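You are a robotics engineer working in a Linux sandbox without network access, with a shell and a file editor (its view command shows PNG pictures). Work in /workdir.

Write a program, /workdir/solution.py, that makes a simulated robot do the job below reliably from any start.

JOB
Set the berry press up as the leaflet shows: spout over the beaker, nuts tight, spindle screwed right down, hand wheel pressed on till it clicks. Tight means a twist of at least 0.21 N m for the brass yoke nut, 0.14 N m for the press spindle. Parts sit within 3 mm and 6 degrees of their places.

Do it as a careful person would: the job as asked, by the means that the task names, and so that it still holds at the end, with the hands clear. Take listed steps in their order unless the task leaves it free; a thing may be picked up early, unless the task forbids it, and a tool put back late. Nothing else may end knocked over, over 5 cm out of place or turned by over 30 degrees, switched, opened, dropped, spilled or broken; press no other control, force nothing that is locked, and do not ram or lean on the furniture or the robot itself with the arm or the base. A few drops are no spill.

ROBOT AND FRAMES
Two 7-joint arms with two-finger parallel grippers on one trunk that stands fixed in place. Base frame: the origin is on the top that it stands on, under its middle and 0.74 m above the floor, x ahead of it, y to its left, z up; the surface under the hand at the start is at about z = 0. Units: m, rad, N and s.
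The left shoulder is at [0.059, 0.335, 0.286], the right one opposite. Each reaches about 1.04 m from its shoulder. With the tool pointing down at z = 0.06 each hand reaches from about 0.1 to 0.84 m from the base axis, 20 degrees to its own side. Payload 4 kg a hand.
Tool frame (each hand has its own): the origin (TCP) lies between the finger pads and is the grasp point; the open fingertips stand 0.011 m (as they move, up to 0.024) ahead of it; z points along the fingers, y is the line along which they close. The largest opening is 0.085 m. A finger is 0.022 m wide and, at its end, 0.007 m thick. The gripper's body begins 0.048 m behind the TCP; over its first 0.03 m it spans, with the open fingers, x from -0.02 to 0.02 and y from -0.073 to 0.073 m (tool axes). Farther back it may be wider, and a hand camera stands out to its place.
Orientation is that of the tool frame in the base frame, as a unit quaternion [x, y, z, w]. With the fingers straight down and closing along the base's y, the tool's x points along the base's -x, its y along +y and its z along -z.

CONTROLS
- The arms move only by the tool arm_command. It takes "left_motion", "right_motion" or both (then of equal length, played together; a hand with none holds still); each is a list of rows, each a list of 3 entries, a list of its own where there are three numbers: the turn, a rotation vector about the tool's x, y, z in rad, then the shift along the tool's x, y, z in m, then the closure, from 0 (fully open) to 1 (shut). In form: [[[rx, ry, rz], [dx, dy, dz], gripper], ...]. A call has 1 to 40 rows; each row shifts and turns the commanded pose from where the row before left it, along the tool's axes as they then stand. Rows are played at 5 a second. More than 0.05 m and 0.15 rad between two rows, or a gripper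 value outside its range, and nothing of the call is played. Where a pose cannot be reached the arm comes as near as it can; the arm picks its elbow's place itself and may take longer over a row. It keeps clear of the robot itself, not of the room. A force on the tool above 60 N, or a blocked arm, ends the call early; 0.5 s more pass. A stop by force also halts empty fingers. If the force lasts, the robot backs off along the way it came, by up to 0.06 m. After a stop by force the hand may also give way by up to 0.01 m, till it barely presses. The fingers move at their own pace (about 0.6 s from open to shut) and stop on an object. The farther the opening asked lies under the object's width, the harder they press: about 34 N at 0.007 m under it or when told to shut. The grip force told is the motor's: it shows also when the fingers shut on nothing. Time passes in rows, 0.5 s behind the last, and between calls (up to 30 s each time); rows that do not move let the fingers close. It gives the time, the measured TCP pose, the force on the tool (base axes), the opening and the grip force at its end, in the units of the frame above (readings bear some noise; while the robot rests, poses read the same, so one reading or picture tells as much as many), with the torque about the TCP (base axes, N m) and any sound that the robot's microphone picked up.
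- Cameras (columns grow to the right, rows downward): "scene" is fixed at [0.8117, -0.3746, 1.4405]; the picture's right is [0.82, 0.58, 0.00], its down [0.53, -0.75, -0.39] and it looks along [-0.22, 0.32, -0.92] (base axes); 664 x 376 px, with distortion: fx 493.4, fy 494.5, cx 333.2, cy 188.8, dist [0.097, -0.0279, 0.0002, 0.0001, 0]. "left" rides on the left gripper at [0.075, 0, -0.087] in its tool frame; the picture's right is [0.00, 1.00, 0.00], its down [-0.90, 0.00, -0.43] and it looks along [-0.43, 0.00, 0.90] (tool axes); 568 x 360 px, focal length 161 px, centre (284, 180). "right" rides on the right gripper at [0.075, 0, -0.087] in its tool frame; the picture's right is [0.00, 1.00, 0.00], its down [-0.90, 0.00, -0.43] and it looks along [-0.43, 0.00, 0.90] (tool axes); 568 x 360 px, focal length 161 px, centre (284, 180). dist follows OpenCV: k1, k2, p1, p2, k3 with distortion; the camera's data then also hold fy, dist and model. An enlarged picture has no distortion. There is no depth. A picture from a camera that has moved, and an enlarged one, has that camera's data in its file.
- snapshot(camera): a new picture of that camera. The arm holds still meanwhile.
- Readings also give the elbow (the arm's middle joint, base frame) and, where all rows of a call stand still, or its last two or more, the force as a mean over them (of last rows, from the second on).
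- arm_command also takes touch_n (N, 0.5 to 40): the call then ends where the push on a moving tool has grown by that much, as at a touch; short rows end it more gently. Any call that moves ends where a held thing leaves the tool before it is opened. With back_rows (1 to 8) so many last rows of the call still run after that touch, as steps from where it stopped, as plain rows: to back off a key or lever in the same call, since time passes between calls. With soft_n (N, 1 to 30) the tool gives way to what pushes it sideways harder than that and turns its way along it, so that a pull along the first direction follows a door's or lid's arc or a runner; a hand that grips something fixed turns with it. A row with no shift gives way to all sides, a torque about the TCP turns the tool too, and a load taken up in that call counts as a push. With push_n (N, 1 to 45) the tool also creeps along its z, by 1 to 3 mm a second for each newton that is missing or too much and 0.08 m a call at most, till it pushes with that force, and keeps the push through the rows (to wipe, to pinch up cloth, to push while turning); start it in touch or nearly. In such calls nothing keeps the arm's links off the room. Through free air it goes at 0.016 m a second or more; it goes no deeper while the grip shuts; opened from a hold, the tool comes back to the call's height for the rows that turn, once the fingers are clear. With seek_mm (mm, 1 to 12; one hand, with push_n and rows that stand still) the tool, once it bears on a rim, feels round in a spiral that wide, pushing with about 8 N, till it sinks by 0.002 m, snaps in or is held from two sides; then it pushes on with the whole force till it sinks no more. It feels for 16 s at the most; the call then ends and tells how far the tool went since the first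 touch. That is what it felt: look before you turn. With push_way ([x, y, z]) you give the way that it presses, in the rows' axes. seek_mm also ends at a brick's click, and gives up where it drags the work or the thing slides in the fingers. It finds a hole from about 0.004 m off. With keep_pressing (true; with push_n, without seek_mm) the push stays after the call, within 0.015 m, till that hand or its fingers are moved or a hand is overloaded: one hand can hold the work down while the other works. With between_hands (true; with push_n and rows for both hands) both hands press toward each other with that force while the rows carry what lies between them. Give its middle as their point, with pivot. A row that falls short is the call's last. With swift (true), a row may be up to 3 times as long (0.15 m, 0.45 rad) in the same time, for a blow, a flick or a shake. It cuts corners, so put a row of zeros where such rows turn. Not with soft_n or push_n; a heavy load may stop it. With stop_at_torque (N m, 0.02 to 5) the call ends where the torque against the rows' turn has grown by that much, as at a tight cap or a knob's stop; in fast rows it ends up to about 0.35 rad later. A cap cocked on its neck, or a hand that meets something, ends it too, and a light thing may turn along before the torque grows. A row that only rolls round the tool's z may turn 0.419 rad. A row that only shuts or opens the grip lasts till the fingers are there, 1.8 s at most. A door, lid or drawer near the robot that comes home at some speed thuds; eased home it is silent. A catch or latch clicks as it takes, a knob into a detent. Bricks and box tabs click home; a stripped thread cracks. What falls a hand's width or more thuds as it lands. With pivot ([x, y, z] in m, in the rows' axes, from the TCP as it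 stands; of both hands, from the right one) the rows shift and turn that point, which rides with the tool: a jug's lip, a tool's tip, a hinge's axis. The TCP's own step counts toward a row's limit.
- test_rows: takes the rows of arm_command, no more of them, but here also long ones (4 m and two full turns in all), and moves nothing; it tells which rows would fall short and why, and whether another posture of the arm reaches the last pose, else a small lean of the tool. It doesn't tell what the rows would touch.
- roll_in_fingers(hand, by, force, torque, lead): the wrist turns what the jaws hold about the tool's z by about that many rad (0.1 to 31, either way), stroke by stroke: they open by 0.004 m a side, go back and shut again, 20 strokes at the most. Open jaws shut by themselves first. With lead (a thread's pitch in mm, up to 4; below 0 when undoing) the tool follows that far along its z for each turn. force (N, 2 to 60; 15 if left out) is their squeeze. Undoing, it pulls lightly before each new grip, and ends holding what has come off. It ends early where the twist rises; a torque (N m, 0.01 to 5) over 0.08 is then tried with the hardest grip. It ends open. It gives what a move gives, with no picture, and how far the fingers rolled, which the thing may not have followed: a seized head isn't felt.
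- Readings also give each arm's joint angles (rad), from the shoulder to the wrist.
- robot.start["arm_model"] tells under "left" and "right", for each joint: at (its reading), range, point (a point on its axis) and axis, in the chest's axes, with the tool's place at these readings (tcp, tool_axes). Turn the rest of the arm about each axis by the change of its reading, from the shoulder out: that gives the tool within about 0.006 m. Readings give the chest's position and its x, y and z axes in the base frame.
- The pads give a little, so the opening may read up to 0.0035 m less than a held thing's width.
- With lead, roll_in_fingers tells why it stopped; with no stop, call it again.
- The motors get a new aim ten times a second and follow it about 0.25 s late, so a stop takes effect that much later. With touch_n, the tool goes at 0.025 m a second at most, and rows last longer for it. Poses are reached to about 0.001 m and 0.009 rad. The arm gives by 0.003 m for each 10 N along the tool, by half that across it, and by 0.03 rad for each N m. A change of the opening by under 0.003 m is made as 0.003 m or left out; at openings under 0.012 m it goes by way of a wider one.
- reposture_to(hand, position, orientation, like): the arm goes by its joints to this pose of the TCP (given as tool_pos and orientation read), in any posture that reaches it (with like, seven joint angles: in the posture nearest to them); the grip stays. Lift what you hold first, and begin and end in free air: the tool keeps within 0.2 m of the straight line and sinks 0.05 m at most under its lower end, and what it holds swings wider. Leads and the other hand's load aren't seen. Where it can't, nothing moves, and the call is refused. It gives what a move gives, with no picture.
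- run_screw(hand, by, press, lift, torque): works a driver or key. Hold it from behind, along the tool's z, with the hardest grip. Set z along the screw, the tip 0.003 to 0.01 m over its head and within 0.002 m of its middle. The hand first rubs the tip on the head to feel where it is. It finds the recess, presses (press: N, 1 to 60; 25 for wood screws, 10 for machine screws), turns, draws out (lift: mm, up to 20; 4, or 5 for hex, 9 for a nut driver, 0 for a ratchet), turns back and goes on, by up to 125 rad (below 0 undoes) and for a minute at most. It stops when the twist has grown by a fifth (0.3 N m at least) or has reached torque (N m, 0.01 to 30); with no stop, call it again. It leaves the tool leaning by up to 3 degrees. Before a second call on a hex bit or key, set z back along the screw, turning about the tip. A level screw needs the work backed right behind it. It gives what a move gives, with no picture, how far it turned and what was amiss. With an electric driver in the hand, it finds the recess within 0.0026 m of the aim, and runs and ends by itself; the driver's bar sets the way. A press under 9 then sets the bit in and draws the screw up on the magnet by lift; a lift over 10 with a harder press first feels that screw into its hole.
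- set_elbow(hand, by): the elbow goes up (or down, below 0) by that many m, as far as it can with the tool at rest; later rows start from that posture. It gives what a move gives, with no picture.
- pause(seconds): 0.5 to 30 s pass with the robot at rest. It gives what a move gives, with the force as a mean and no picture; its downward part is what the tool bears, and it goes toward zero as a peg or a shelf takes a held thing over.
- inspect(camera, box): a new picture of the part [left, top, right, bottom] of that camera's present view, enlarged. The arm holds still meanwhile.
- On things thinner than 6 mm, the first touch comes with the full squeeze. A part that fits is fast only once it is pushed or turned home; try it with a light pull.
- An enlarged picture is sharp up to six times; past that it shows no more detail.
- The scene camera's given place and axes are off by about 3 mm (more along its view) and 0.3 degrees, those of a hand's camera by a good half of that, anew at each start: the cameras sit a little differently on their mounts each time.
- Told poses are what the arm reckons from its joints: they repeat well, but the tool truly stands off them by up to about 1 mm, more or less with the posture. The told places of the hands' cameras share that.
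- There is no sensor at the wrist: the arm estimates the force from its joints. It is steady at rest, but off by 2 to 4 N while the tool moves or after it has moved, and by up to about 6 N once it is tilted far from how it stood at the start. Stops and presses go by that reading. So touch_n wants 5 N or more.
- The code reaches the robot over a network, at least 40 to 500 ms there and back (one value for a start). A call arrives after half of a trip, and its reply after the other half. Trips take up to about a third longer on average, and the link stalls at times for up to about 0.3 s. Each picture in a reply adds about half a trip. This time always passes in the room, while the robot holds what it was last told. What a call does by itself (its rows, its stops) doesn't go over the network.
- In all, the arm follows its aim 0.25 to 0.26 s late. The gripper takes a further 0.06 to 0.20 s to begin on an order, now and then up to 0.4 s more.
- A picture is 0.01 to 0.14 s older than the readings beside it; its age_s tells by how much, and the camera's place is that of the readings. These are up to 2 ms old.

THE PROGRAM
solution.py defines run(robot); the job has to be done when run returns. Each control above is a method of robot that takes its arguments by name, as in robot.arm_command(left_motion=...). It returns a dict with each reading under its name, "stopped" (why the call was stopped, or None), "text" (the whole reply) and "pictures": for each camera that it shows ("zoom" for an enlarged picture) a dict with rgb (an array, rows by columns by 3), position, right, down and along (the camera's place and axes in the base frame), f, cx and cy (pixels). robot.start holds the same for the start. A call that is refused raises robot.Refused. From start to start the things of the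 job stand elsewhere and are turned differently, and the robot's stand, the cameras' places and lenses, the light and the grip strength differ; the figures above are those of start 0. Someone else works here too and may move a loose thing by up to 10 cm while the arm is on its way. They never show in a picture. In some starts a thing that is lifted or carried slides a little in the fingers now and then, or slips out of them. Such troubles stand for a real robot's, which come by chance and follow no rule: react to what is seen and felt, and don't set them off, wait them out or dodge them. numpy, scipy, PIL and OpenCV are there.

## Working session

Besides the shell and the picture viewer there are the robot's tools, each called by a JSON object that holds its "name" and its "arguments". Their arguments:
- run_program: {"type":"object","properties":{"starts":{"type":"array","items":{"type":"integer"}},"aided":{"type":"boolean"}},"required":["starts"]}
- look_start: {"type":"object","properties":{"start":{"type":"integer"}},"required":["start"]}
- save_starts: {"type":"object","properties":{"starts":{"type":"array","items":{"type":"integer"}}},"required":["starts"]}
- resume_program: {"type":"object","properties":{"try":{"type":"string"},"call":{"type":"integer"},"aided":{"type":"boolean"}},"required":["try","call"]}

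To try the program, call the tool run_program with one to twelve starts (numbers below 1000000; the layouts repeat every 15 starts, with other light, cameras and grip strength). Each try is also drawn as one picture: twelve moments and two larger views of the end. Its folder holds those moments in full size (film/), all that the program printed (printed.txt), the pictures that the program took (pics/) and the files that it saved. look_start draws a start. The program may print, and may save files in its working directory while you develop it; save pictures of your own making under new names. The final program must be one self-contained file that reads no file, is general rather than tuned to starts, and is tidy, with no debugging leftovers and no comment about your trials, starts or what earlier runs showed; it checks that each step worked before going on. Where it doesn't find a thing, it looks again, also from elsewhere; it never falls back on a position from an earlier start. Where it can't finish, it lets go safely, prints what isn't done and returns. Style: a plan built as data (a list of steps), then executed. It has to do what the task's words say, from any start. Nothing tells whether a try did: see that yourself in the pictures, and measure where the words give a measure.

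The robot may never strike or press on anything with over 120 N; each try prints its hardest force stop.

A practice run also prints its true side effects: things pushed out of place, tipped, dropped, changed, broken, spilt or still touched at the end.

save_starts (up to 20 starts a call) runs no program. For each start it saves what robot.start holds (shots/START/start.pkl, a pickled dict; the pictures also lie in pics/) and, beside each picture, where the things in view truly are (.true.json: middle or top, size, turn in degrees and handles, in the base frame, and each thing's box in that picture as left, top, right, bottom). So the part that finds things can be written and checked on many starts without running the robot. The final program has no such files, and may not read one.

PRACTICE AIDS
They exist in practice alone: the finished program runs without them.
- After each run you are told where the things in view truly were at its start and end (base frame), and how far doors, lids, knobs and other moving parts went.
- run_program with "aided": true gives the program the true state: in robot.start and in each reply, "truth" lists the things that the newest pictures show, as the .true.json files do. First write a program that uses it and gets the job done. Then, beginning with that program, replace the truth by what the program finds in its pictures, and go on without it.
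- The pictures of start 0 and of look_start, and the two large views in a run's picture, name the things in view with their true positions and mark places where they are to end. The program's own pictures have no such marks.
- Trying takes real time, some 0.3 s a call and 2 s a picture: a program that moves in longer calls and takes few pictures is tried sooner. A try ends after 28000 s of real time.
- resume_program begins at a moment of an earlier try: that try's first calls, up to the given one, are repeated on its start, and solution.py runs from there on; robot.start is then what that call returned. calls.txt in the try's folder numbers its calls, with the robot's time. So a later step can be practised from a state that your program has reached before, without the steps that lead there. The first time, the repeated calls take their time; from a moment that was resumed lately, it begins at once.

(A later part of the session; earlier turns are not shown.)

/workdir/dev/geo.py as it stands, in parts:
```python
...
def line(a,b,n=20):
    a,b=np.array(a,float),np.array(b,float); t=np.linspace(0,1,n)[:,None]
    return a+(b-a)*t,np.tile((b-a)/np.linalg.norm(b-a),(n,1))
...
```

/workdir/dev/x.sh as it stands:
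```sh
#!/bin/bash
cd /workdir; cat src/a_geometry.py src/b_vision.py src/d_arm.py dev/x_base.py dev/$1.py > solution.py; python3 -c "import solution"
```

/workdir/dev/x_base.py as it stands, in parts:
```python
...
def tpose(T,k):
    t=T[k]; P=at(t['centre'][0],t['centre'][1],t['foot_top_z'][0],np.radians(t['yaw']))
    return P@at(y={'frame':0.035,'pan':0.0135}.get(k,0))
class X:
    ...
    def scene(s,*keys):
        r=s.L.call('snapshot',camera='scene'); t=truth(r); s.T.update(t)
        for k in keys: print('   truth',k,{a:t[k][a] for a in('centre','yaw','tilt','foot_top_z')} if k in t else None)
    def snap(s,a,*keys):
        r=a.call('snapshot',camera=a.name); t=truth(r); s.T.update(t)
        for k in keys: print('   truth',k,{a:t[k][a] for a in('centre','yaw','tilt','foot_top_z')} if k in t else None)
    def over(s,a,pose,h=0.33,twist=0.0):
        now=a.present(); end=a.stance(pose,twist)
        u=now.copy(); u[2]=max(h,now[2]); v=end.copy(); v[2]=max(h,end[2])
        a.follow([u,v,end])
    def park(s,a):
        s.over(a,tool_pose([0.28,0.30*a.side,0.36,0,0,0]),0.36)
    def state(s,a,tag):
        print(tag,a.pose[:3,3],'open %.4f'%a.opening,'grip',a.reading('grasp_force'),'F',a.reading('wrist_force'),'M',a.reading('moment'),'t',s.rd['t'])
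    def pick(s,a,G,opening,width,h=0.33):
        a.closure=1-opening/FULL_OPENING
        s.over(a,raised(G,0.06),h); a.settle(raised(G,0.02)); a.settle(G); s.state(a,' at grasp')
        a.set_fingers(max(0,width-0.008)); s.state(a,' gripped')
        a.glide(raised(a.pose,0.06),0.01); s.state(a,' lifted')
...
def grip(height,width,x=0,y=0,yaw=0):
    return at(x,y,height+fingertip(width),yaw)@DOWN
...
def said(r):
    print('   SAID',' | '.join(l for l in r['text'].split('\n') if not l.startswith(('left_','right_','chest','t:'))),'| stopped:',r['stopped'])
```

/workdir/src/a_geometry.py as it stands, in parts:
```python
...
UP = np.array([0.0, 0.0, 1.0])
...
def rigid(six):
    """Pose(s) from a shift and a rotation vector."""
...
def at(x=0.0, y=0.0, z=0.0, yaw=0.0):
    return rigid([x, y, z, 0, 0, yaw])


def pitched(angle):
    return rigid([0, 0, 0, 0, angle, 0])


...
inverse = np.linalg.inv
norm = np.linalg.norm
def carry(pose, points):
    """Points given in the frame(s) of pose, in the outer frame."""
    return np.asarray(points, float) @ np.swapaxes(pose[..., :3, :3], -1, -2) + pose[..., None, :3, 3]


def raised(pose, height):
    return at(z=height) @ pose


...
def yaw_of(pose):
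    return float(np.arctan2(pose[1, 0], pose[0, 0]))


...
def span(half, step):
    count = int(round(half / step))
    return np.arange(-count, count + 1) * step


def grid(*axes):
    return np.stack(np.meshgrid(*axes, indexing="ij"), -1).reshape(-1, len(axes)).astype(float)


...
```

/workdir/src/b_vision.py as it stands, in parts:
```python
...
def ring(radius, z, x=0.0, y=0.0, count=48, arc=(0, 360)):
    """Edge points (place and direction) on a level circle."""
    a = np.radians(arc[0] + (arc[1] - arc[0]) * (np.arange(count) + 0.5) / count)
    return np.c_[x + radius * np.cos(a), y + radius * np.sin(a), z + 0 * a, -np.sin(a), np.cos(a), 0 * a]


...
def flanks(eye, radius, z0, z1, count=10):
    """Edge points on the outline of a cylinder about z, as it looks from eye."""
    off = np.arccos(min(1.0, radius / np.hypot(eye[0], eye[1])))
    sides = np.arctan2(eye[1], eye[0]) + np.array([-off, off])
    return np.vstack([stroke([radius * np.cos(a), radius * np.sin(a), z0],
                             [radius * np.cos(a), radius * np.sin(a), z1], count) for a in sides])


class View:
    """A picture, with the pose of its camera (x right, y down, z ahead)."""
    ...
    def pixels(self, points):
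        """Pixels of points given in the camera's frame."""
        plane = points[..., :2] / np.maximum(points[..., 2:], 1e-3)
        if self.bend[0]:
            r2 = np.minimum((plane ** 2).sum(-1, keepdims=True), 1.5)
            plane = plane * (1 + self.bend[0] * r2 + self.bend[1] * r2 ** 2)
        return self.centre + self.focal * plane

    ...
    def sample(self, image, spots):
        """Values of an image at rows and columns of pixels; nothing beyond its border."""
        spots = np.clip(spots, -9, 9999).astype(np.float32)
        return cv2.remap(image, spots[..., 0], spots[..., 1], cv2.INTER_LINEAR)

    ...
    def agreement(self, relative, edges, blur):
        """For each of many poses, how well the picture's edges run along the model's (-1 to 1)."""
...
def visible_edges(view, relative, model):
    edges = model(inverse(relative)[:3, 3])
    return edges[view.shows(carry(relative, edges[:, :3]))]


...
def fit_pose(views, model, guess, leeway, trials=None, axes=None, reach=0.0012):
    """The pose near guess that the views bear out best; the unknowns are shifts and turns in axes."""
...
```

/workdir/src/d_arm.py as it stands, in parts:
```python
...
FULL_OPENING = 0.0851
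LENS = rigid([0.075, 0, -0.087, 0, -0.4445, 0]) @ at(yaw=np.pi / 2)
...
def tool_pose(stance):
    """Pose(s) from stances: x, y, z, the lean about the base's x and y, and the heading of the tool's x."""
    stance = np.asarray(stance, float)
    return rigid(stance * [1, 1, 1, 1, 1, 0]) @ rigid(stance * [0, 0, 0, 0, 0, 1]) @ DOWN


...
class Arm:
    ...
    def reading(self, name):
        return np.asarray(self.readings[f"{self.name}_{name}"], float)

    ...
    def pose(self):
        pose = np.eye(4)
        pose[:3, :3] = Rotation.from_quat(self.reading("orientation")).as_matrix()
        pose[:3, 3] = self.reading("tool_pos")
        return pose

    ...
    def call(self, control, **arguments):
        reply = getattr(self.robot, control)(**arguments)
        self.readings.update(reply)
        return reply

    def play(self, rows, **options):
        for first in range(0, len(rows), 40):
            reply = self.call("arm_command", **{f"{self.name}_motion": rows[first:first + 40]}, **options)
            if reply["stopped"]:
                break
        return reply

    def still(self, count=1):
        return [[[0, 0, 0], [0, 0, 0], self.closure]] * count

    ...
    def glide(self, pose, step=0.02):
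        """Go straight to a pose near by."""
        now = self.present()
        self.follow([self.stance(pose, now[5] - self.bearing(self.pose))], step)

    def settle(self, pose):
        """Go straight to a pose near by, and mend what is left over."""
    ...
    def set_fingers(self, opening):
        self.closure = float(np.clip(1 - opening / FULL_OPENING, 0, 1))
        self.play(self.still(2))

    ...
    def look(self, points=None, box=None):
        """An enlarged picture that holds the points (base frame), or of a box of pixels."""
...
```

View /tmp/m.png

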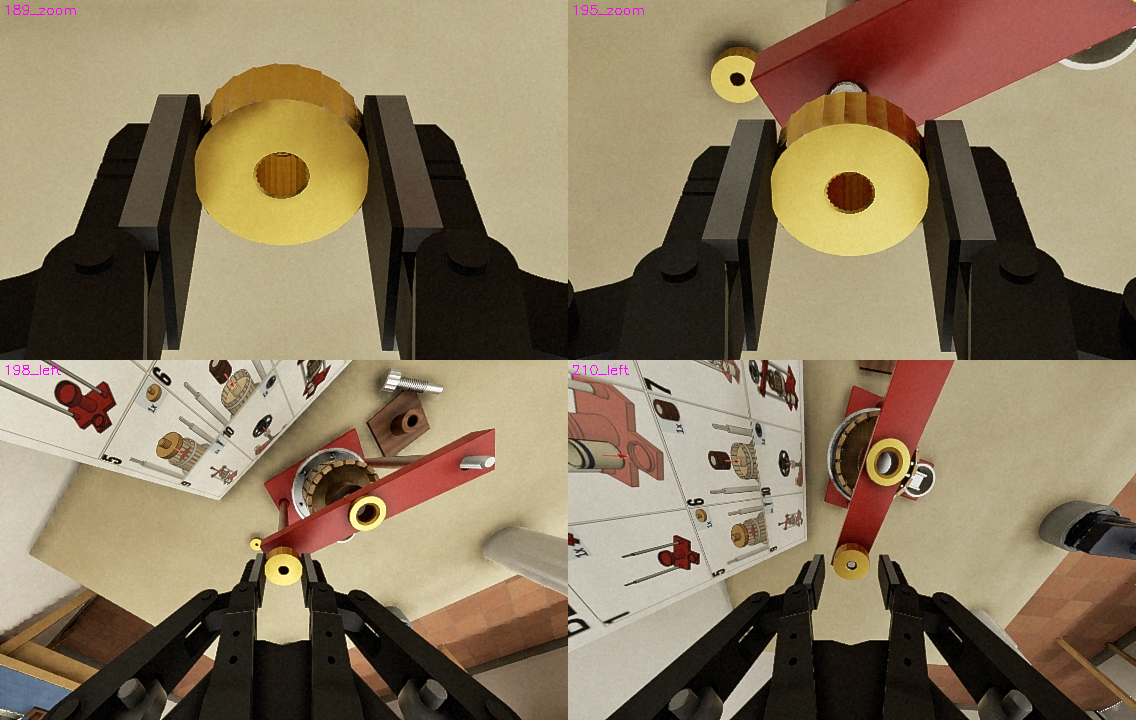

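{"name": "resume_program", "arguments": {"try": "013_start4", "call": 166, "aided": true}}

```text
start 4: the program ran to its end; ended at 556 s after 6 calls; force stops 0; side effects: none; picture: runs/014_start4/film.png
truly, at the start (base frame, m): berry press frame middle [0.427, -0.058, 0.116], turned -101.0 degrees; juice beaker middle [0.205, -0.002, 0.028], turned -65.0 degrees; juice pan middle [0.354, 0.276, 0.016], turned -102.0 degrees; currant basket middle [0.189, -0.197, 0.038], turned -137.0 degrees; press plate middle [0.212, -0.347, 0.014], turned -143.0 degrees; pressure block middle [0.393, -0.366, 0.015], turned -90.0 degrees; press yoke middle [0.603, 0.257, 0.011], turned 117.0 degrees; brass yoke nut middle [0.289, 0.041, 0.009], turned 95.0 degrees; brass yoke nut middle [0.443, 0.122, 0.009], turned -39.0 degrees; press spindle middle [0.488, -0.263, 0.015], turned -44.0 degrees; black hand wheel middle [0.534, -0.4, 0.014], turned -83.0 degrees; spindle holder middle [0.45, -0.23, 0.02], turned -90.0 degrees; press leaflet middle [0.669, -0.093, 0.133], turned -88.0 degrees
truly, at the end (base frame, m): berry press frame middle [0.427, -0.058, 0.116], turned -101.0 degrees; juice beaker middle [0.375, -0.048, 0.042], turned 70.0 degrees; juice pan middle [0.448, -0.062, 0.094], turned -102.0 degrees; currant basket middle [0.46, -0.065, 0.127], turned 176.0 degrees; press plate middle [0.46, -0.065, 0.153], turned -171.0 degrees; pressure block middle [0.46, -0.065, 0.166], turned -56.0 degrees; press yoke middle [0.461, -0.065, 0.211], turned 79.0 degrees; brass yoke nut middle [0.476, 0.012, 0.224], turned -145.0 degrees; brass yoke nut middle [0.443, 0.122, 0.009], turned -39.0 degrees; press spindle middle [0.488,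 -0.263, 0.015], turned -44.0 degrees; black hand wheel middle [0.534, -0.4, 0.014], turned -83.0 degrees; press leaflet middle [0.669, -0.093, 0.133], turned -88.0 degrees; spindle holder middle [0.45, -0.23, 0.02], turned -90.0 degrees
   SAID fingers rolled: 12.793 | strokes: 7 | stopped: the twist at the wrist rose to the torque asked for | stopped: the twist at the wrist rose to the torque asked for
rolled [0.4762 0.0128 0.2511] open 0.0444 grip 0.1 F [1.2 1.8 0.4] M [-0.18  0.23 -0.08] t 531.9
   truth nut {'centre': [0.476, 0.012, 0.224], 'yaw': -143.0, 'tilt': 0, 'foot_top_z': [0.216, 0.233]}
   truth frame {'centre': [0.427, -0.058, 0.116], 'yaw': -101.0, 'tilt': 0, 'foot_top_z': [0.0, 0.231]}
   SAID fingers rolled: 0.017 | strokes: 2 | stopped: the twist at the wrist rose to the torque asked for | stopped: the twist at the wrist rose to the torque asked for
rolled [0.4762 0.0129 0.2511] open 0.0444 grip 0.1 F [1.3 1.3 1.3] M [-0.25  0.18 -0.04] t 543.5
   truth nut {'centre': [0.476, 0.012, 0.224], 'yaw': -145.0, 'tilt': 0, 'foot_top_z': [0.216, 0.233]}
   truth frame {'centre': [0.427, -0.058, 0.116], 'yaw': -101.0, 'tilt': 0, 'foot_top_z': [0.0, 0.231]}
   SAID fingers rolled: 0.017 | strokes: 2 | stopped: the twist at the wrist rose to the torque asked for | stopped: the twist at the wrist rose to the torque asked for
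rolled [0.4762 0.0123 0.251 ] open 0.0444 grip 0.0 F [ 0.6  1.5 -0.9] M [-0.19  0.1  -0.05] t 555.3
   truth nut {'centre': [0.476, 0.012, 0.224], 'yaw': -145.0, 'tilt': 0, 'foot_top_z': [0.216, 0.233]}
   truth frame {'centre': [0.427, -0.058, 0.116], 'yaw': -101.0, 'tilt': 0, 'foot_top_z': [0.0, 0.231]}
```

```bash
cd /workdir
cat dev/geo.py; python3 - <<'E'
import pickle
L=pickle.load(open('/workdir/runs/005_start4/log.pkl','rb'))
print([(i,l[0],l[1][0]) for i,l in enumerate(L)])
print(pickle.load(open('/workdir/dev/fix4b.pkl','rb')))
E
```

```text
import numpy as np, cv2, pickle
from scipy.spatial.transform import Rotation as Rot
from scipy.optimize import least_squares
from scipy.ndimage import map_coordinates, gaussian_filter1d
np.set_printoptions(precision=4,suppress=True,linewidth=200)
class V:
    def __init__(s,pic,fix=np.zeros(6)):
        s.pic=pic; s.rgb=pic['rgb']; s.im=np.sqrt(pic['rgb'].astype(np.float32)); s.f,s.cx,s.cy=pic['f'],pic['cx'],pic['cy']
        s.R0=np.array([pic['right'],pic['down'],pic['along']]); s.c0=np.array(pic['position']); s.set(fix)
    def set(s,fix):
        s.c=s.c0+s.R0.T@fix[:3]; s.R=Rot.from_rotvec(fix[3:6]).as_matrix()@s.R0
    def pr(s,P):
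        q=(np.asarray(P)-s.c)@s.R.T
        return np.stack([s.cx+s.f*q[...,0]/q[...,2],s.cy+s.f*q[...,1]/q[...,2]],-1)-0.5
    def ray(s,u,v):
        d=np.array([(u+.5-s.cx)/s.f,(v+.5-s.cy)/s.f,1])@s.R; return d/np.linalg.norm(d)
    def at(s,u,v,z):
        d=s.ray(u,v); return s.c+d*(z-s.c[2])/d[2]
    def edges(s,P,T,k):
        p=s.pr(P); t=s.pr(P+1e-4*T)-p; t/=np.linalg.norm(t,axis=1)[:,None]; n=np.c_[t[:,1],-t[:,0]]
        o=np.arange(-k-3,k+3.01,0.5)
        prof=0
        for a in (-1.5,0,1.5):
            g=(p[:,None]+a*t[:,None]+o[None,:,None]*n[:,None]).astype(np.float32)
            prof=prof+cv2.remap(s.im,g[...,0],g[...,1],cv2.INTER_LINEAR,borderMode=cv2.BORDER_REPLICATE)
        d=np.linalg.norm(gaussian_filter1d(prof,1.6,axis=1,order=1),axis=2)
        i=d[:,6:-6].argmax(1)+6; r=np.arange(len(p))
        a,b,c=d[r,i-1],d[r,i],d[r,i+1]
        off=o[i]+0.5*np.clip(0.5*(a-c)/(a-2*b+c-1e-9),-1,1)
        H,W=s.im.shape[:2]
        ok=(b>=a)&(b>=c)&(b>0.15)&(p[:,0]>3)&(p[:,0]<W-4)&(p[:,1]>3)&(p[:,1]<H-4)
        return p+off[:,None]*n,n,ok
    def flat(s,c,z,half,res,yaw=0):
        g=np.arange(-half,half,res); X,Y=np.meshgrid(g,g[::-1]); co,si=np.cos(yaw),np.sin(yaw)
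        p=s.pr(np.stack([c[0]+co*X-si*Y,c[1]+si*X+co*Y,X*0+z],-1)).astype(np.float32)
        return cv2.remap(s.rgb,p[...,0],p[...,1],cv2.INTER_CUBIC)
    def draw(s,P,sc=1,col=(0,255,0)):
        im=cv2.resize(s.rgb,None,fx=sc,fy=sc,interpolation=cv2.INTER_CUBIC)
        for u,v in (s.pr(P)+.5)*sc-.5:
            if abs(u)<5000 and abs(v)<5000: cv2.circle(im,(int(round(u*8)),int(round(v*8))),6,col,-1,cv2.LINE_AA,3)
        return im[...,::-1]
def circ(x,y,z,r,n=60):
    a=np.arange(n)*2*np.pi/n
    return np.c_[x+r*np.cos(a),y+r*np.sin(a),z+0*a],np.c_[-np.sin(a),np.cos(a),0*a]
def line(a,b,n=20):
    a,b=np.array(a,float),np.array(b,float); t=np.linspace(0,1,n)[:,None]
    return a+(b-a)*t,np.tile((b-a)/np.linalg.norm(b-a),(n,1))
def cat(*L): return np.vstack([l[0] for l in L]),np.vstack([l[1] for l in L])
def fit(views,shape,x0,ks=(25,12,6,3,2),cam=None,prior=None):
    x=np.array(x0,float)
    for k in ks:
        if cam: cam(x)
        P,T=shape(x); E=[v.edges(P,T,k) for v in views]
        def res(x):
            if cam: cam(x)
            P,_=shape(x)
            r=[((v.pr(P)-e)*n).sum(1)[ok] for v,(e,n,ok) in zip(views,E)]
            if prior: r.append(prior(x))
            return np.concatenate(r)
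        s=least_squares(res,x,loss='cauchy',f_scale=max(0.4,k/5),x_scale=1e-3); x=s.x
    if cam: cam(x)
    return x,[ (round(float(np.median(np.abs(((v.pr(shape(x)[0])-e)*n).sum(1)[ok]))),2) if ok.any() else None,int(ok.sum())) for v,(e,n,ok) in zip(views,E)]
def mont(ims,cols,name='/workdir/pics/a.png'):
    ims=list(ims)
    while len(ims)%cols: ims.append(np.zeros_like(ims[0]))
    cv2.imwrite(name,np.vstack([np.hstack(ims[k:k+cols]) for k in range(0,len(ims),cols)]))
_a=np.array([-0.43,0,0.9028]); _a/=np.linalg.norm(_a); MOUNT=np.array([[0,1,0],[-_a[2],0,_a[0]],_a])
def TV(l,fix=np.zeros(6)):
    v=V(l[3]); p,R=l[2]
    v.c0=p+R@[0.075,0,-0.087]; v.R0=MOUNT@R.T; v.set(fix); return v
def bundle(items,x0,ks,prior,setcam=None,sig=0.00015):
    """items: (view, shape(x)); ks in mm"""
    x=np.array(x0,float)
    for k in ks:
        if setcam: setcam(x)
        E=[]
        for v,sh in items:
            P,T=sh(x); mpp=((P-v.c)@v.R[2]).mean()/v.f
            E.append((*v.edges(P,T,max(2,int(k*1e-3/mpp))),mpp))
        W=[np.ones(ok.sum()) for e,n,ok,m in E]
        def parts(x):
            if setcam: setcam(x)
            return [((v.pr(sh(x)[0])-e)*n).sum(1)[ok]*m for (v,sh),(e,n,ok,m) in zip(items,E)]
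        for it in range(4):
            res=lambda x:np.concatenate([r*np.sqrt(w)/sig/np.sqrt(max(len(r),20)/4) for r,w in zip(parts(x),W)]+[prior(x)])
            x=least_squares(res,x,x_scale=1e-3,max_nfev=3).x
            W=[1/(1+(r/max(0.0002,k*1e-3/(2+2*it)))**2) for r in parts(x)]
    return x,[(round(float(np.median(np.abs(r))*1000),2),len(r)) for r in parts(x)]
def place(PT,x,y,yaw,z=0):
    R=Rot.from_rotvec([0,0,yaw]).as_matrix(); return PT[0]@R.T+[x,y,z],PT[1]@R.T
[(0, 'block', 'r'), (1, 'block', 'r'), (2, 'block', 'r'), (3, 'block', 'r'), (4, 'block', 'r'), (5, 'block', 'r'), (6, 'block', 'r'), (7, 'block', 'r'), (8, 'block', 'r'), (9, 'block', 'r'), (10, 'block', 'r'), (11, 'block', 'r'), (12, 'block', 'r'), (13, 'block', 'r'), (14, 'plate', 'r'), (15, 'plate', 'r'), (16, 'wheel', 'r'), (17, 'wheel', 'r'), (18, 'basket', 'r'), (19, 'basket', 'r'), (20, 'frame', 'r'), (21, 'frame', 'r'), (22, 'frame', 'r'), (23, 'stud', 'r'), (24, 'stud', 'r'), (25, 'stud', 'r'), (26, 'stud', 'r'), (27, 'frame', 'r'), (28, 'frame', 'r'), (29, 'frame', 'r'), (30, 'spindle', 'r'), (31, 'spindle', 'r'), (32, 'pan', 'l'), (33, 'pan', 'l'), (34, 'pan', 'l'), (35, 'pan', 'l'), (36, 'pan', 'l'), (37, 'pan', 'l'), (38, 'pan', 'l'), (39, 'pan', 'l'), (40, 'pan', 'l'), (41, 'pan', 'l'), (42, 'pan', 'l'), (43, 'pan', 'l'), (44, 'pan', 'l'), (45, 'pan', 'l'), (46, 'pan', 'l'), (47, 'pan', 'l'), (48, 'yoke', 'l'), (49, 'yoke', 'l'), (50, 'yoke', 'l'), (51, 'yoke', 'l')]
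[-7.45961418e-04  2.22226009e-03  3.74887955e-03 -1.47172216e-03
  9.85231660e-05 -1.62127733e-03]
```

```bash
cd /workdir; cat >> dev/x_base.py <<'E'
LOG=[]
def shot(a,tag,centre,half):
    v=a.look(np.array(centre)+grid([-half,half],[-half,half],[0]))
    r=a.readings
    LOG.append((tag,a.name,a.pose,a.opening,r['pictures']['zoom'],r.get('truth'))); pickle.dump(LOG,open('log.pkl','wb'))
    return v
E
cat > dev/x6.py <<'E'
def run(robot):
    x=X(robot); L,R=x.L,x.R
    L.closure=1-L.opening/FULL_OPENING
    print('torque check'); L.set_fingers(0.02); x.state(L,'grip')
    for i in range(7):
        L.play([[[0,0,0.003],[0,0,0],L.closure]]+L.still(2)); print(i,yaw_of(L.pose),L.reading('moment'),L.reading('joint angles')[6])
    L.set_fingers(0.045); x.state(L,'open'); x.snap(L,'nut')
    L.glide(raised(L.pose,0.06)); x.park(L); x.scene()
    F=tpose(x.T,'frame')
    c=np.array(x.T['spindle']['centre']); print(x.T['spindle'])
    for head,d in ((-0.6,0.03),(0.9,0.0),(-2.0,0.09),(0,-0.06)):
        P=tool_pose([c[0]-d*np.cos(head)-0.05*np.cos(head),c[1]-0.03-(d+.05)*np.sin(head),0.17 if head!=0.9 else .25,0,0,head])
        x.over(R,P,0.3 if head==-0.6 else 0.25); shot(R,'spindle',c,0.06)
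    c=np.array(x.T['wheel']['centre'])
    for head,d in ((-0.6,0.075),(-1.6,0.0)):
        P=tool_pose([c[0]-d*np.cos(head),c[1]-d*np.sin(head),0.1,0,0,head]); x.over(R,P,0.15); shot(R,'wheel',c,0.055)
    x.park(R)
    print('NUT2'); P=tpose(x.T,'nut2'); Q=F@at(x=0.078,z=0.231)
    G=at(*P[:3,3],-0.5)@grip(0.004,0.029); H=at(*Q[:3,3],-0.7)@grip(0.004,0.029)
    x.pick(L,G,0.05,0.029); shot(L,'nut held',carry(L.pose,[[0,0,.012]])[0],0.025)
    x.over(L,raised(H,.03)); L.settle(raised(H,0.006)); x.state(L,'above'); shot(L,'nut held',carry(L.pose,[[0,0,.025]])[0],0.025)
    r=L.play(L.still(10),push_n=8,seek_mm=4); said(r); x.state(L,'seek'); print(L.pose[2,3]-H[2,3]); x.snap(L,'nut2')
    for by in range(5):
        r=L.call('roll_in_fingers',hand='left',by=31,force=15,lead=1.25,torque=0.3); said(r); x.state(L,'rolled'); x.snap(L,'nut2'); print(L.reading('joint angles'),L.reading('elbow'))
        if r['stopped']: break
    L.closure=1-L.opening/FULL_OPENING
    L.glide(raised(L.pose,0.06)); x.park(L); x.scene()
E
dev/x.sh x6; tail -1 runs/014_start4/calls.txt
```

```text
172 555.4 s snapshot
```

{"name": "resume_program", "arguments": {"try": "014_start4", "call": 168, "aided": true}}

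```text
start 4: the program ran to its end; ended at 817 s after 55 calls; force stops 0; side effects: none; picture: runs/015_start4/film.png
truly, at the start (base frame, m): berry press frame middle [0.427, -0.058, 0.116], turned -101.0 degrees; juice beaker middle [0.205, -0.002, 0.028], turned -65.0 degrees; juice pan middle [0.354, 0.276, 0.016], turned -102.0 degrees; currant basket middle [0.189, -0.197, 0.038], turned -137.0 degrees; press plate middle [0.212, -0.347, 0.014], turned -143.0 degrees; pressure block middle [0.393, -0.366, 0.015], turned -90.0 degrees; press yoke middle [0.603, 0.257, 0.011], turned 117.0 degrees; brass yoke nut middle [0.289, 0.041, 0.009], turned 95.0 degrees; brass yoke nut middle [0.443, 0.122, 0.009], turned -39.0 degrees; press spindle middle [0.488, -0.263, 0.015], turned -44.0 degrees; black hand wheel middle [0.534, -0.4, 0.014], turned -83.0 degrees; spindle holder middle [0.45, -0.23, 0.02], turned -90.0 degrees; press leaflet middle [0.669, -0.093, 0.133], turned -88.0 degrees
truly, at the end (base frame, m): berry press frame middle [0.427, -0.058, 0.116], turned -101.0 degrees; juice beaker middle [0.375, -0.048, 0.042], turned 70.0 degrees; juice pan middle [0.448, -0.062, 0.094], turned -102.0 degrees; currant basket middle [0.46, -0.065, 0.127], turned 176.0 degrees; press plate middle [0.46, -0.066, 0.153], turned -171.0 degrees; pressure block middle [0.46, -0.065, 0.166], turned -56.0 degrees; press yoke middle [0.461, -0.065, 0.211], turned 79.0 degrees; brass yoke nut middle [0.476, 0.012, 0.224], turned -143.0 degrees; brass yoke nut middle [0.447, -0.141, 0.224], turned -73.0 degrees; press spindle middle [0.488, -0.263, 0.015], turned -44.0 degrees; black hand wheel middle [0.534, -0.4, 0.014], turned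 -83.0 degrees; spindle holder middle [0.45, -0.23, 0.02], turned -90.0 degrees
511] open 0.0453 grip 0.0 F [1.4 1.9 0.3] M [-0.19  0.2  -0.07] t 543.1
   truth nut {'centre': [0.476, 0.012, 0.224], 'yaw': -143.0, 'tilt': 0, 'foot_top_z': [0.216, 0.233]}
{'name': 'press spindle', 'centre': [0.488, -0.263, 0.015], 'size': [0.028, 0.028, 0.096], 'yaw': -44.0, 'tilt': 91, 'foot_top_z': [-0.003, 0.033]}
NUT2
 at grasp [0.4428 0.1219 0.0278] open 0.0504 grip 0.0 F [ 2.   0.3 -0.7] M [-0.16  0.22 -0.03] t 601.7
 gripped [0.4428 0.1219 0.0278] open 0.0299 grip 32.7 F [ 2.1  0.5 -0.7] M [-0.18  0.26 -0.02] t 603.6
 lifted [0.4428 0.1219 0.0877] open 0.0299 grip 32.3 F [ 3.   1.3 -0.8] M [-0.21  0.41  0.  ] t 606.0
above [ 0.4469 -0.1415  0.2659] open 0.0299 grip 32.2 F [ 2.1  0.8 -1.8] M [-0.15  0.29 -0.03] t 616.0
   SAID left joints allow a turn about the tool's z of: [3.665, -3.142] | the left tool went since the first touch: [-0.0008, 0.0007, -0.0002] | stopped in row 10 (left hand): it sank and bears again, or is held from two sides; the commanded pose is now the measured one | stopped: stopped in row 10 (left hand): it sank and bears again, or is held from two sides; the commanded pose is now the measured one
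seek [ 0.4463 -0.1394  0.2506] open 0.0297 grip 32.0 F [0.2 2.7 1.1] M [-0.08  0.05 -0.03] t 623.7
-0.008370204895849054
   truth nut2 {'centre': [0.447, -0.141, 0.232], 'yaw': -48.0, 'tilt': 0, 'foot_top_z': [0.223, 0.241]}
   SAID fingers rolled: 15.882 | strokes: 6 | stopped: None
rolled [ 0.4468 -0.1398  0.2495] open 0.0444 grip 0.1 F [ 0.7  1.6 -1.4] M [-0.25  0.05 -0.02] t 687.7
   truth nut2 {'centre': [0.447, -0.141, 0.229], 'yaw': 129.0, 'tilt': 0, 'foot_top_z': [0.22, 0.237]}
[ 0.593  0.86  -0.785  0.913  0.583  1.518  2.843] [0.3258 0.159  0.5639]
   SAID fingers rolled: 12.566 | strokes: 5 | stopped: None
rolled [ 0.4471 -0.14    0.247 ] open 0.0444 grip 0.0 F [ 1.1 -0.2  0.5] M [ 0.    0.04 -0.02] t 747.4
   truth nut2 {'centre': [0.447, -0.141, 0.226], 'yaw': 129.0, 'tilt': 0, 'foot_top_z': [0.218, 0.235]}
[ 0.602  0.86  -0.761  0.909  0.565  1.515  2.857] [0.3249 0.157  0.5639]
   SAID fingers rolled: 9.652 | strokes: 6 | stopped: the twist at the wrist rose to the torque asked for | stopped: the twist at the wrist rose to the torque asked for
rolled [ 0.4472 -0.1403  0.2457] open 0.0444 grip 0.0 F [1.3 1.  0. ] M [-0.06  0.1  -0.05] t 809.7
   truth nut2 {'centre': [0.447, -0.141, 0.224], 'yaw': -73.0, 'tilt': 0, 'foot_top_z': [0.216, 0.233]}
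[ 0.803  0.764 -0.19   0.93   0.14   1.428  0.307] [0.2659 0.1248 0.5899]
```

```bash
cd /workdir; cat runs/015_start4/printed.txt | cut -c1-250 | head -32
```

```text
torque check
grip [0.4763 0.0129 0.2511] open 0.0288 grip 25.7 F [0.8 1.8 0.4] M [-0.19  0.2  -0.16] t 533.5
0 -1.442002998679162 [-0.18  0.42 -0.04] 0.646
1 -1.4420165966400675 [-0.2   0.17 -0.02] 0.646
2 -1.4448511672998976 [-0.12  0.13  0.02] 0.649
3 -1.4463401866380943 [-0.12  0.13 -0.01] 0.651
4 -1.4504761142618985 [-0.15  0.25  0.09] 0.653
5 -1.4519726350026556 [-0.12  0.2   0.03] 0.654
6 -1.4547960221244343 [-0.23  0.19  0.13] 0.658
open [0.4762 0.0129 0.2511] open 0.0453 grip 0.0 F [1.4 1.9 0.3] M [-0.19  0.2  -0.07] t 543.1
   truth nut {'centre': [0.476, 0.012, 0.224], 'yaw': -143.0, 'tilt': 0, 'foot_top_z': [0.216, 0.233]}
{'name': 'press spindle', 'centre': [0.488, -0.263, 0.015], 'size': [0.028, 0.028, 0.096], 'yaw': -44.0, 'tilt': 91, 'foot_top_z': [-0.003, 0.033]}
NUT2
 at grasp [0.4428 0.1219 0.0278] open 0.0504 grip 0.0 F [ 2.   0.3 -0.7] M [-0.16  0.22 -0.03] t 601.7
 gripped [0.4428 0.1219 0.0278] open 0.0299 grip 32.7 F [ 2.1  0.5 -0.7] M [-0.18  0.26 -0.02] t 603.6
 lifted [0.4428 0.1219 0.0877] open 0.0299 grip 32.3 F [ 3.   1.3 -0.8] M [-0.21  0.41  0.  ] t 606.0
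above [ 0.4469 -0.1415  0.2659] open 0.0299 grip 32.2 F [ 2.1  0.8 -1.8] M [-0.15  0.29 -0.03] t 616.0
   SAID left joints allow a turn about the tool's z of: [3.665, -3.142] | the left tool went since the first touch: [-0.0008, 0.0007, -0.0002] | stopped in row 10 (left hand): it sank and bears again, or is held from two sides; the commanded pose is 
seek [ 0.4463 -0.1394  0.2506] open 0.0297 grip 32.0 F [0.2 2.7 1.1] M [-0.08  0.05 -0.03] t 623.7
-0.008370204895849054
   truth nut2 {'centre': [0.447, -0.141, 0.232], 'yaw': -48.0, 'tilt': 0, 'foot_top_z': [0.223, 0.241]}
   SAID fingers rolled: 15.882 | strokes: 6 | stopped: None
rolled [ 0.4468 -0.1398  0.2495] open 0.0444 grip 0.1 F [ 0.7  1.6 -1.4] M [-0.25  0.05 -0.02] t 687.7
   truth nut2 {'centre': [0.447, -0.141, 0.229], 'yaw': 129.0, 'tilt': 0, 'foot_top_z': [0.22, 0.237]}
[ 0.593  0.86  -0.785  0.913  0.583  1.518  2.843] [0.3258 0.159  0.5639]
   SAID fingers rolled: 12.566 | strokes: 5 | stopped: None
rolled [ 0.4471 -0.14    0.247 ] open 0.0444 grip 0.0 F [ 1.1 -0.2  0.5] M [ 0.    0.04 -0.02] t 747.4
   truth nut2 {'centre': [0.447, -0.141, 0.226], 'yaw': 129.0, 'tilt': 0, 'foot_top_z': [0.218, 0.235]}
[ 0.602  0.86  -0.761  0.909  0.565  1.515  2.857] [0.3249 0.157  0.5639]
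   SAID fingers rolled: 9.652 | strokes: 6 | stopped: the twist at the wrist rose to the torque asked for | stopped: the twist at the wrist rose to the torque asked for
rolled [ 0.4472 -0.1403  0.2457] open 0.0444 grip 0.0 F [1.3 1.  0. ] M [-0.06  0.1  -0.05] t 809.7
   truth nut2 {'centre': [0.447, -0.141, 0.224], 'yaw': -73.0, 'tilt': 0, 'foot_top_z': [0.216, 0.233]}
```

```bash
cd /workdir; python3 - <<'E'
import pickle,cv2,numpy as np
L=pickle.load(open('runs/015_start4/log.pkl','rb'))
ims=[l[4]['rgb'][...,::-1] for l in L[:6]]
cv2.imwrite('/tmp/m.png',np.vstack([np.hstack(ims[k:k+2]) for k in (0,2,4)]))
E
```

```text
(no output)
```

View /tmp/m.png

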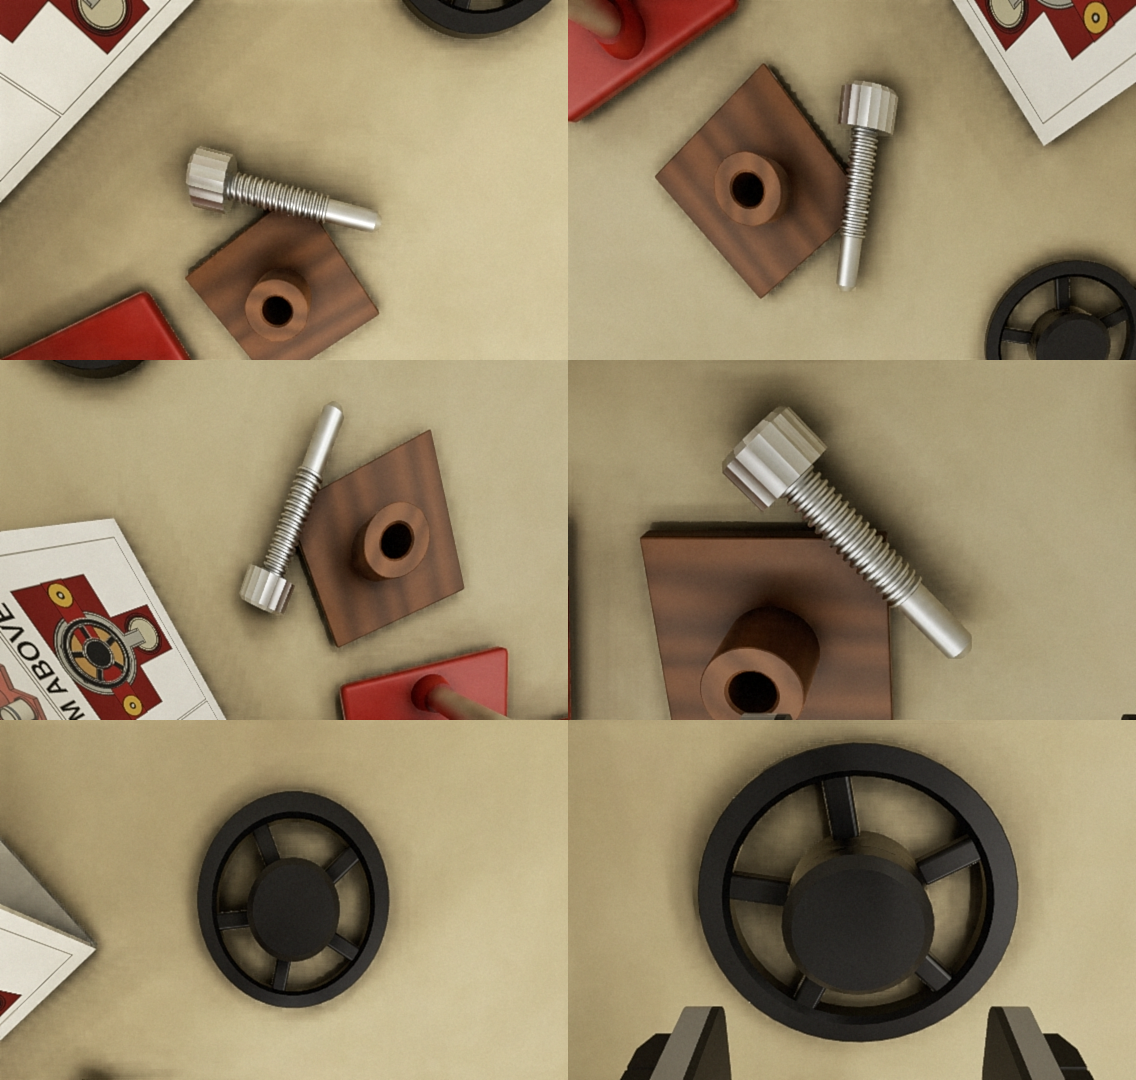

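```bash
cd /workdir; cat > dev/lib.py <<'E'
import sys,pickle,glob,os
src=''.join(open(f).read() for f in sorted(glob.glob('/workdir/src/[a-y]_*.py')))
open('/tmp/_lib.py','w').write(src)
exec(compile(src,'/tmp/_lib.py','exec'))
np.set_printoptions(precision=4, suppress=True, linewidth=200)
def oldfix(f):
    f=pickle.load(open('/workdir/dev/'+f,'rb')); return LENS@rigid(np.r_[f[:3],-f[3:6]])
def lview(l,lens):
    return View(l[4],l[2]@lens,l[2],l[3])
def overlay(view,pose,model,sc=1,col=(0,255,0),im=None):
    if im is None: im=cv2.resize(view.rgb,None,fx=sc,fy=sc,interpolation=cv2.INTER_CUBIC)[...,::-1].copy()
    rel=inverse(view.camera)@pose
    e=visible_edges(view,rel,model)
    for u,v in (view.pixels(carry(rel,e[:,:3]))+.5)*sc-.5:
        cv2.circle(im,(int(round(u*8)),int(round(v*8))),7,col,-1,cv2.LINE_AA,3)
    return im
def tile(ims,cols,name='/tmp/m.png',sc=1):
    H=max(i.shape[0] for i in ims);W=max(i.shape[1] for i in ims)
    ims=[np.pad(i,((0,H-i.shape[0]),(0,W-i.shape[1]),(0,0))) for i in ims]
    while len(ims)%cols: ims.append(np.zeros_like(ims[0]))
    im=np.vstack([np.hstack(ims[k:k+cols]) for k in range(0,len(ims),cols)])
    if sc!=1: im=cv2.resize(im,None,fx=sc,fy=sc,interpolation=cv2.INTER_AREA)
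    cv2.imwrite(name,im)
def unwrap(view,pose,z0,z1,r,res=1e-4):
    eye=(inverse(pose)@view.camera)[:3,3]; s=np.array([-eye[1],eye[0],0]); s/=norm(s)
    Z,S=np.meshgrid(np.arange(z0,z1,res),np.arange(-r,r,res))
    P=S[...,None]*s+Z[...,None]*UP
    im=view.sample(view.rgb,view.pixels(carry(inverse(view.camera)@pose,P.reshape(-1,3)).reshape(P.shape)))[...,::-1].copy()
    for z in np.arange(np.ceil(z0/.005)*.005,z1,.005): cv2.line(im,(int(round((z-z0)/res)),0),(int(round((z-z0)/res)),8+6*(round(z/.005)%2==0)),(255,0,0),1)
    return im
E
cat > /tmp/t.py <<'E'
exec(open('/workdir/dev/lib.py').read())
L=pickle.load(open('/workdir/runs/015_start4/log.pkl','rb')); lens=oldfix('fix4b.pkl')
V=[lview(l,lens) for l in L[:4]]
def model(eye,rt=.0055,rs=.007,rh=.014): return np.vstack([flanks(eye,rt,.005,.025,14),flanks(eye,rs,.03,.072,14),flanks(eye,rh,.079,.092,14)])
best=None
for h in np.radians(np.arange(0,360,5)):
    g=at(.488,-.263,.015,h)@pitched(np.pi/2)@at(z=-.048)
    s=sum(v.agreement((inverse(v.camera)@g)[None],model((inverse(g)@v.camera)[:3,3]),.001)[0] for v in V)
    if best is None or s>best[0]: best=(s,h,g)
print(best[0],np.degrees(best[1]))
P,s=fit_pose(V,model,best[2],[.003,.003,0,.1,.1,0],axes=best[2]@at(z=.048),reach=.002); print(s,P,carry(P,[[0,0,.048]]))
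for k,r0 in(('rt',.0055),('rs',.007),('rh',.014)):
    for r in r0+np.arange(-3,3)*.0003:
        sl={'rt':slice(0,28),'rs':slice(28,56),'rh':slice(56,84)}[k]
        print(k,round(r,4),round(sum(v.agreement((inverse(v.camera)@P)[None],model((inverse(P)@v.camera)[:3,3],**{k:r})[sl],.0001)[0] for v in V),2),end='; ')
    print()
tile([unwrap(v,P,-.005,.105,.018,1.5e-4) for v in V],2)
E
python3 /tmp/t.py
```

```text
1.8158396557305976 35.0
0.34226190476190477 [[ 0.0255 -0.566   0.824   0.4486]
 [ 0.0177  0.8244  0.5657 -0.2903]
 [-0.9995  0.0001  0.031   0.0164]
 [ 0.      0.      0.      1.    ]] [[ 0.4881 -0.2632  0.0179]]
rt 0.0046 1.44; rt 0.0049 1.44; rt 0.0052 1.43; rt 0.0055 1.42; rt 0.0058 1.4; rt 0.0061 1.38; 
rs 0.0061 0.85; rs 0.0064 0.93; rs 0.0067 0.99; rs 0.007 0.96; rs 0.0073 0.87; rs 0.0076 0.82; 
rh 0.0131 3.18; rh 0.0134 3.2; rh 0.0137 3.18; rh 0.014 3.13; rh 0.0143 3.07; rh 0.0146 3.0; 
```

View /tmp/m.png

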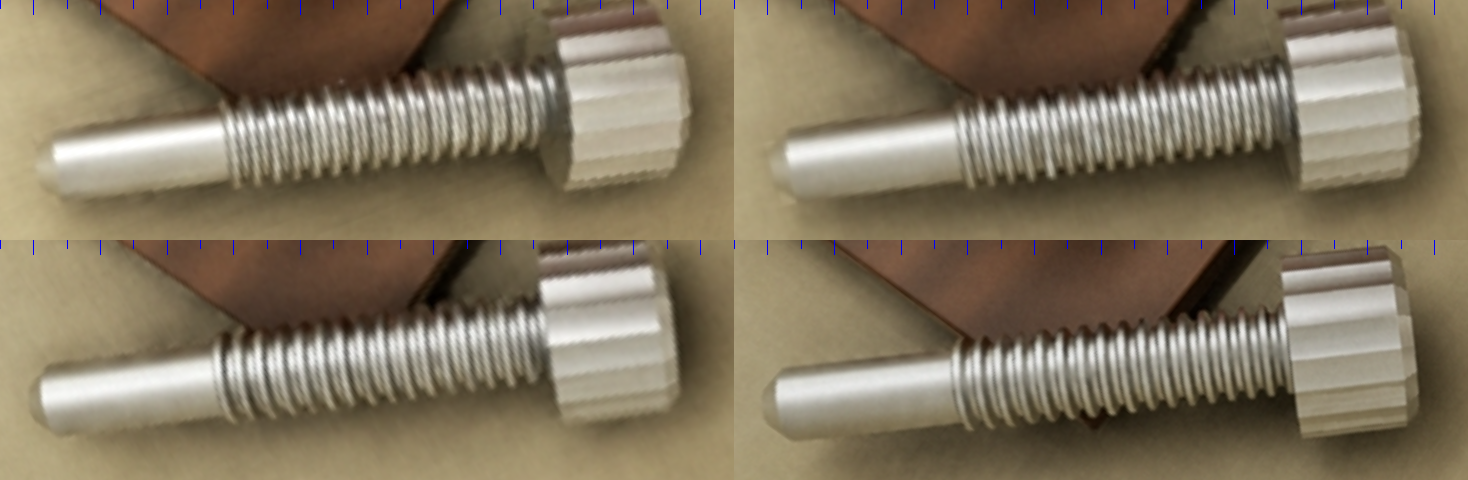

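```bash
cd /workdir; cat > /tmp/t.py <<'E'
exec(open('/workdir/dev/lib.py').read())
import time
L=pickle.load(open('/workdir/runs/015_start4/log.pkl','rb')); lens=oldfix('fix4b.pkl')
V=[lview(l,lens) for l in L[:4]]
def facing(eye,radius,z,half=70,count=7):
    mid=np.degrees(np.arctan2(eye[1],eye[0])); return ring(radius,z,count=count,arc=(mid-half,mid+half))
def model(eye):
    return np.vstack([flanks(eye,.0055,.004,.027,10),flanks(eye,.014,.079,.092,8),facing(eye,.0055,.003,count=5),facing(eye,.014,.078,count=12),facing(eye,.014,.093,count=12)]
       +[facing(eye,.0065,z,65,5) for z in np.linspace(.029,.075,12)])
def score(Vs,G,blur):
    return sum(v.agreement(inverse(v.camera)@G,model((inverse(G[len(G)//2])@v.camera)[:3,3]),blur) for v in Vs)
for Vs in (V,V[:2],V[2:],V[:1],V[1:2],V[2:3],V[3:]):
    t=time.time()
    A=at(.488,-.263,.015,np.radians(35))@pitched(np.pi/2)
    for sc in (1,.4,.15,.06):
        T=grid(*[span(3*s*sc,s*sc) if s else [0] for s in (.0007,.002,.002,.05,.02,0)])
        G=A@rigid(T)@at(z=-.048); S=score(Vs,G,max(.0002,.001*sc)); A=A@rigid(T[S.argmax()])
    P=A@at(z=-.048)
    print(len(Vs),S.max()/len(Vs),carry(P,[[0,0,0],[0,0,.048],[0,0,.096]]).ravel(),time.time()-t)
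    if len(Vs)==4: P4=P
tile([unwrap(v,P4,-.005,.105,.018,1.5e-4) for v in V],2)
E
python3 /tmp/t.py
```

```text
4 0.26752664211256444 [ 0.4549 -0.2978  0.0182  0.4894 -0.2644  0.0167  0.5238 -0.2311  0.0152] 2.8233344554901123
2 0.26426146464655 [ 0.455  -0.298   0.0173  0.4895 -0.2646  0.0175  0.524  -0.2311  0.0177] 1.4303443431854248
2 0.29640976353580123 [ 0.4541 -0.2961  0.0181  0.4898 -0.2641  0.0183  0.5255 -0.2321  0.0186] 1.4716293811798096
1 0.3590227063441524 [ 0.455  -0.2979  0.0156  0.4895 -0.2646  0.0175  0.524  -0.2312  0.0194] 0.7570810317993164
1 0.18412405376967791 [ 0.4557 -0.298   0.0172  0.4901 -0.2644  0.0183  0.5244 -0.2309  0.0194] 0.7378454208374023
1 0.23658898620440955 [ 0.4549 -0.2975  0.0172  0.4892 -0.264   0.0183  0.5236 -0.2305  0.0194] 0.7463569641113281
1 0.4021115213818417 [ 0.454  -0.2954  0.0177  0.4897 -0.2633  0.0171  0.5255 -0.2313  0.0165] 0.759263277053833
```

View /tmp/m.png

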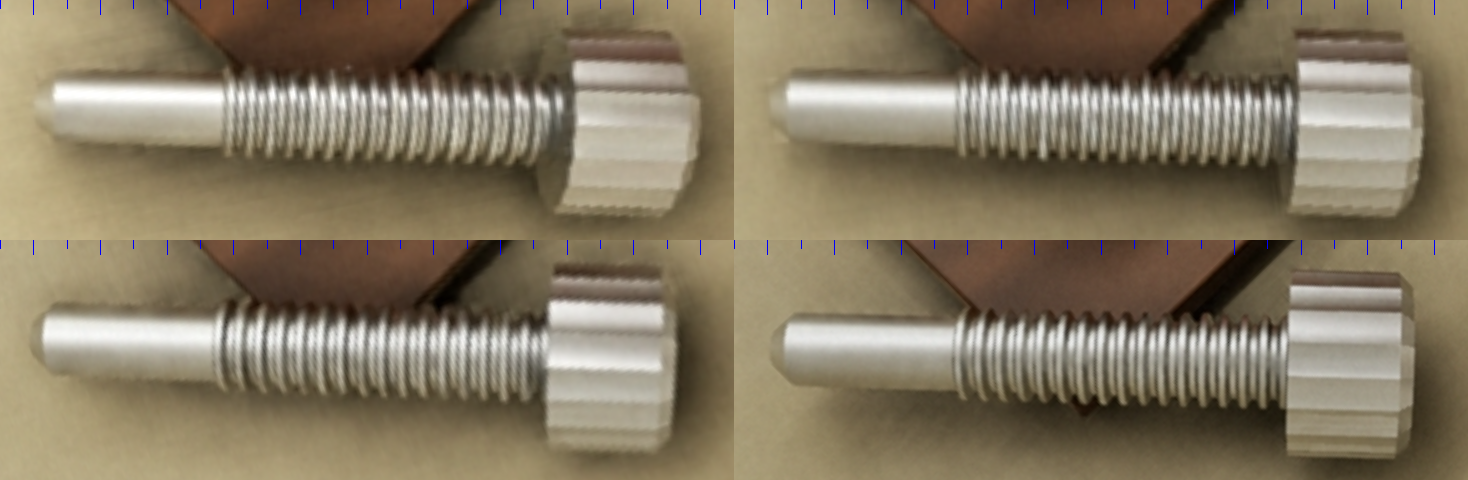

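```bash
cd /workdir; cat >> /tmp/t.py <<'E'
print()
def model2(eye):
    return np.vstack([flanks(eye,.0055,.004,.027,16),flanks(eye,.0138,.079,.093,12),facing(eye,.0055,.003,60,count=6),facing(eye,.0138,.078,count=14),facing(eye,.0138,.0935,count=14),facing(eye,.0115,.096,60,count=10)])
for Vs in (V,V[:2],V[2:],V[:1],V[1:2],V[2:3],V[3:]):
    P,s=fit_pose(Vs,model2,P4,[.003,.003,.003,.05,.05,0],axes=P4@at(z=.048),reach=.002)
    print(len(Vs),s,carry(P,[[0,0,0],[0,0,.048],[0,0,.096]]).ravel())
    if len(Vs)==4: P5=P
tile([unwrap(v,P5,-.005,.105,.018,1.5e-4) for v in V],2)
E
python3 /tmp/t.py | tail -7
```

```text
4 0.595 [ 0.4547 -0.2974  0.0166  0.4895 -0.2643  0.0158  0.5242 -0.2312  0.015 ]
2 0.78 [ 0.4548 -0.2975  0.0159  0.4896 -0.2643  0.016   0.5243 -0.2312  0.0161]
2 0.63 [ 0.4546 -0.2965  0.0154  0.4901 -0.2642  0.017   0.5256 -0.2319  0.0186]
1 0.79 [ 0.4547 -0.2976  0.0152  0.4894 -0.2644  0.0159  0.5241 -0.2313  0.0166]
1 0.78 [ 0.4548 -0.2973  0.0163  0.4896 -0.2643  0.0168  0.5244 -0.2312  0.0172]
1 0.68 [ 0.4538 -0.297   0.0175  0.4894 -0.2647  0.0166  0.5249 -0.2325  0.0157]
1 0.73 [ 0.4549 -0.2969  0.0165  0.4901 -0.2643  0.0169  0.5253 -0.2316  0.0173]
```

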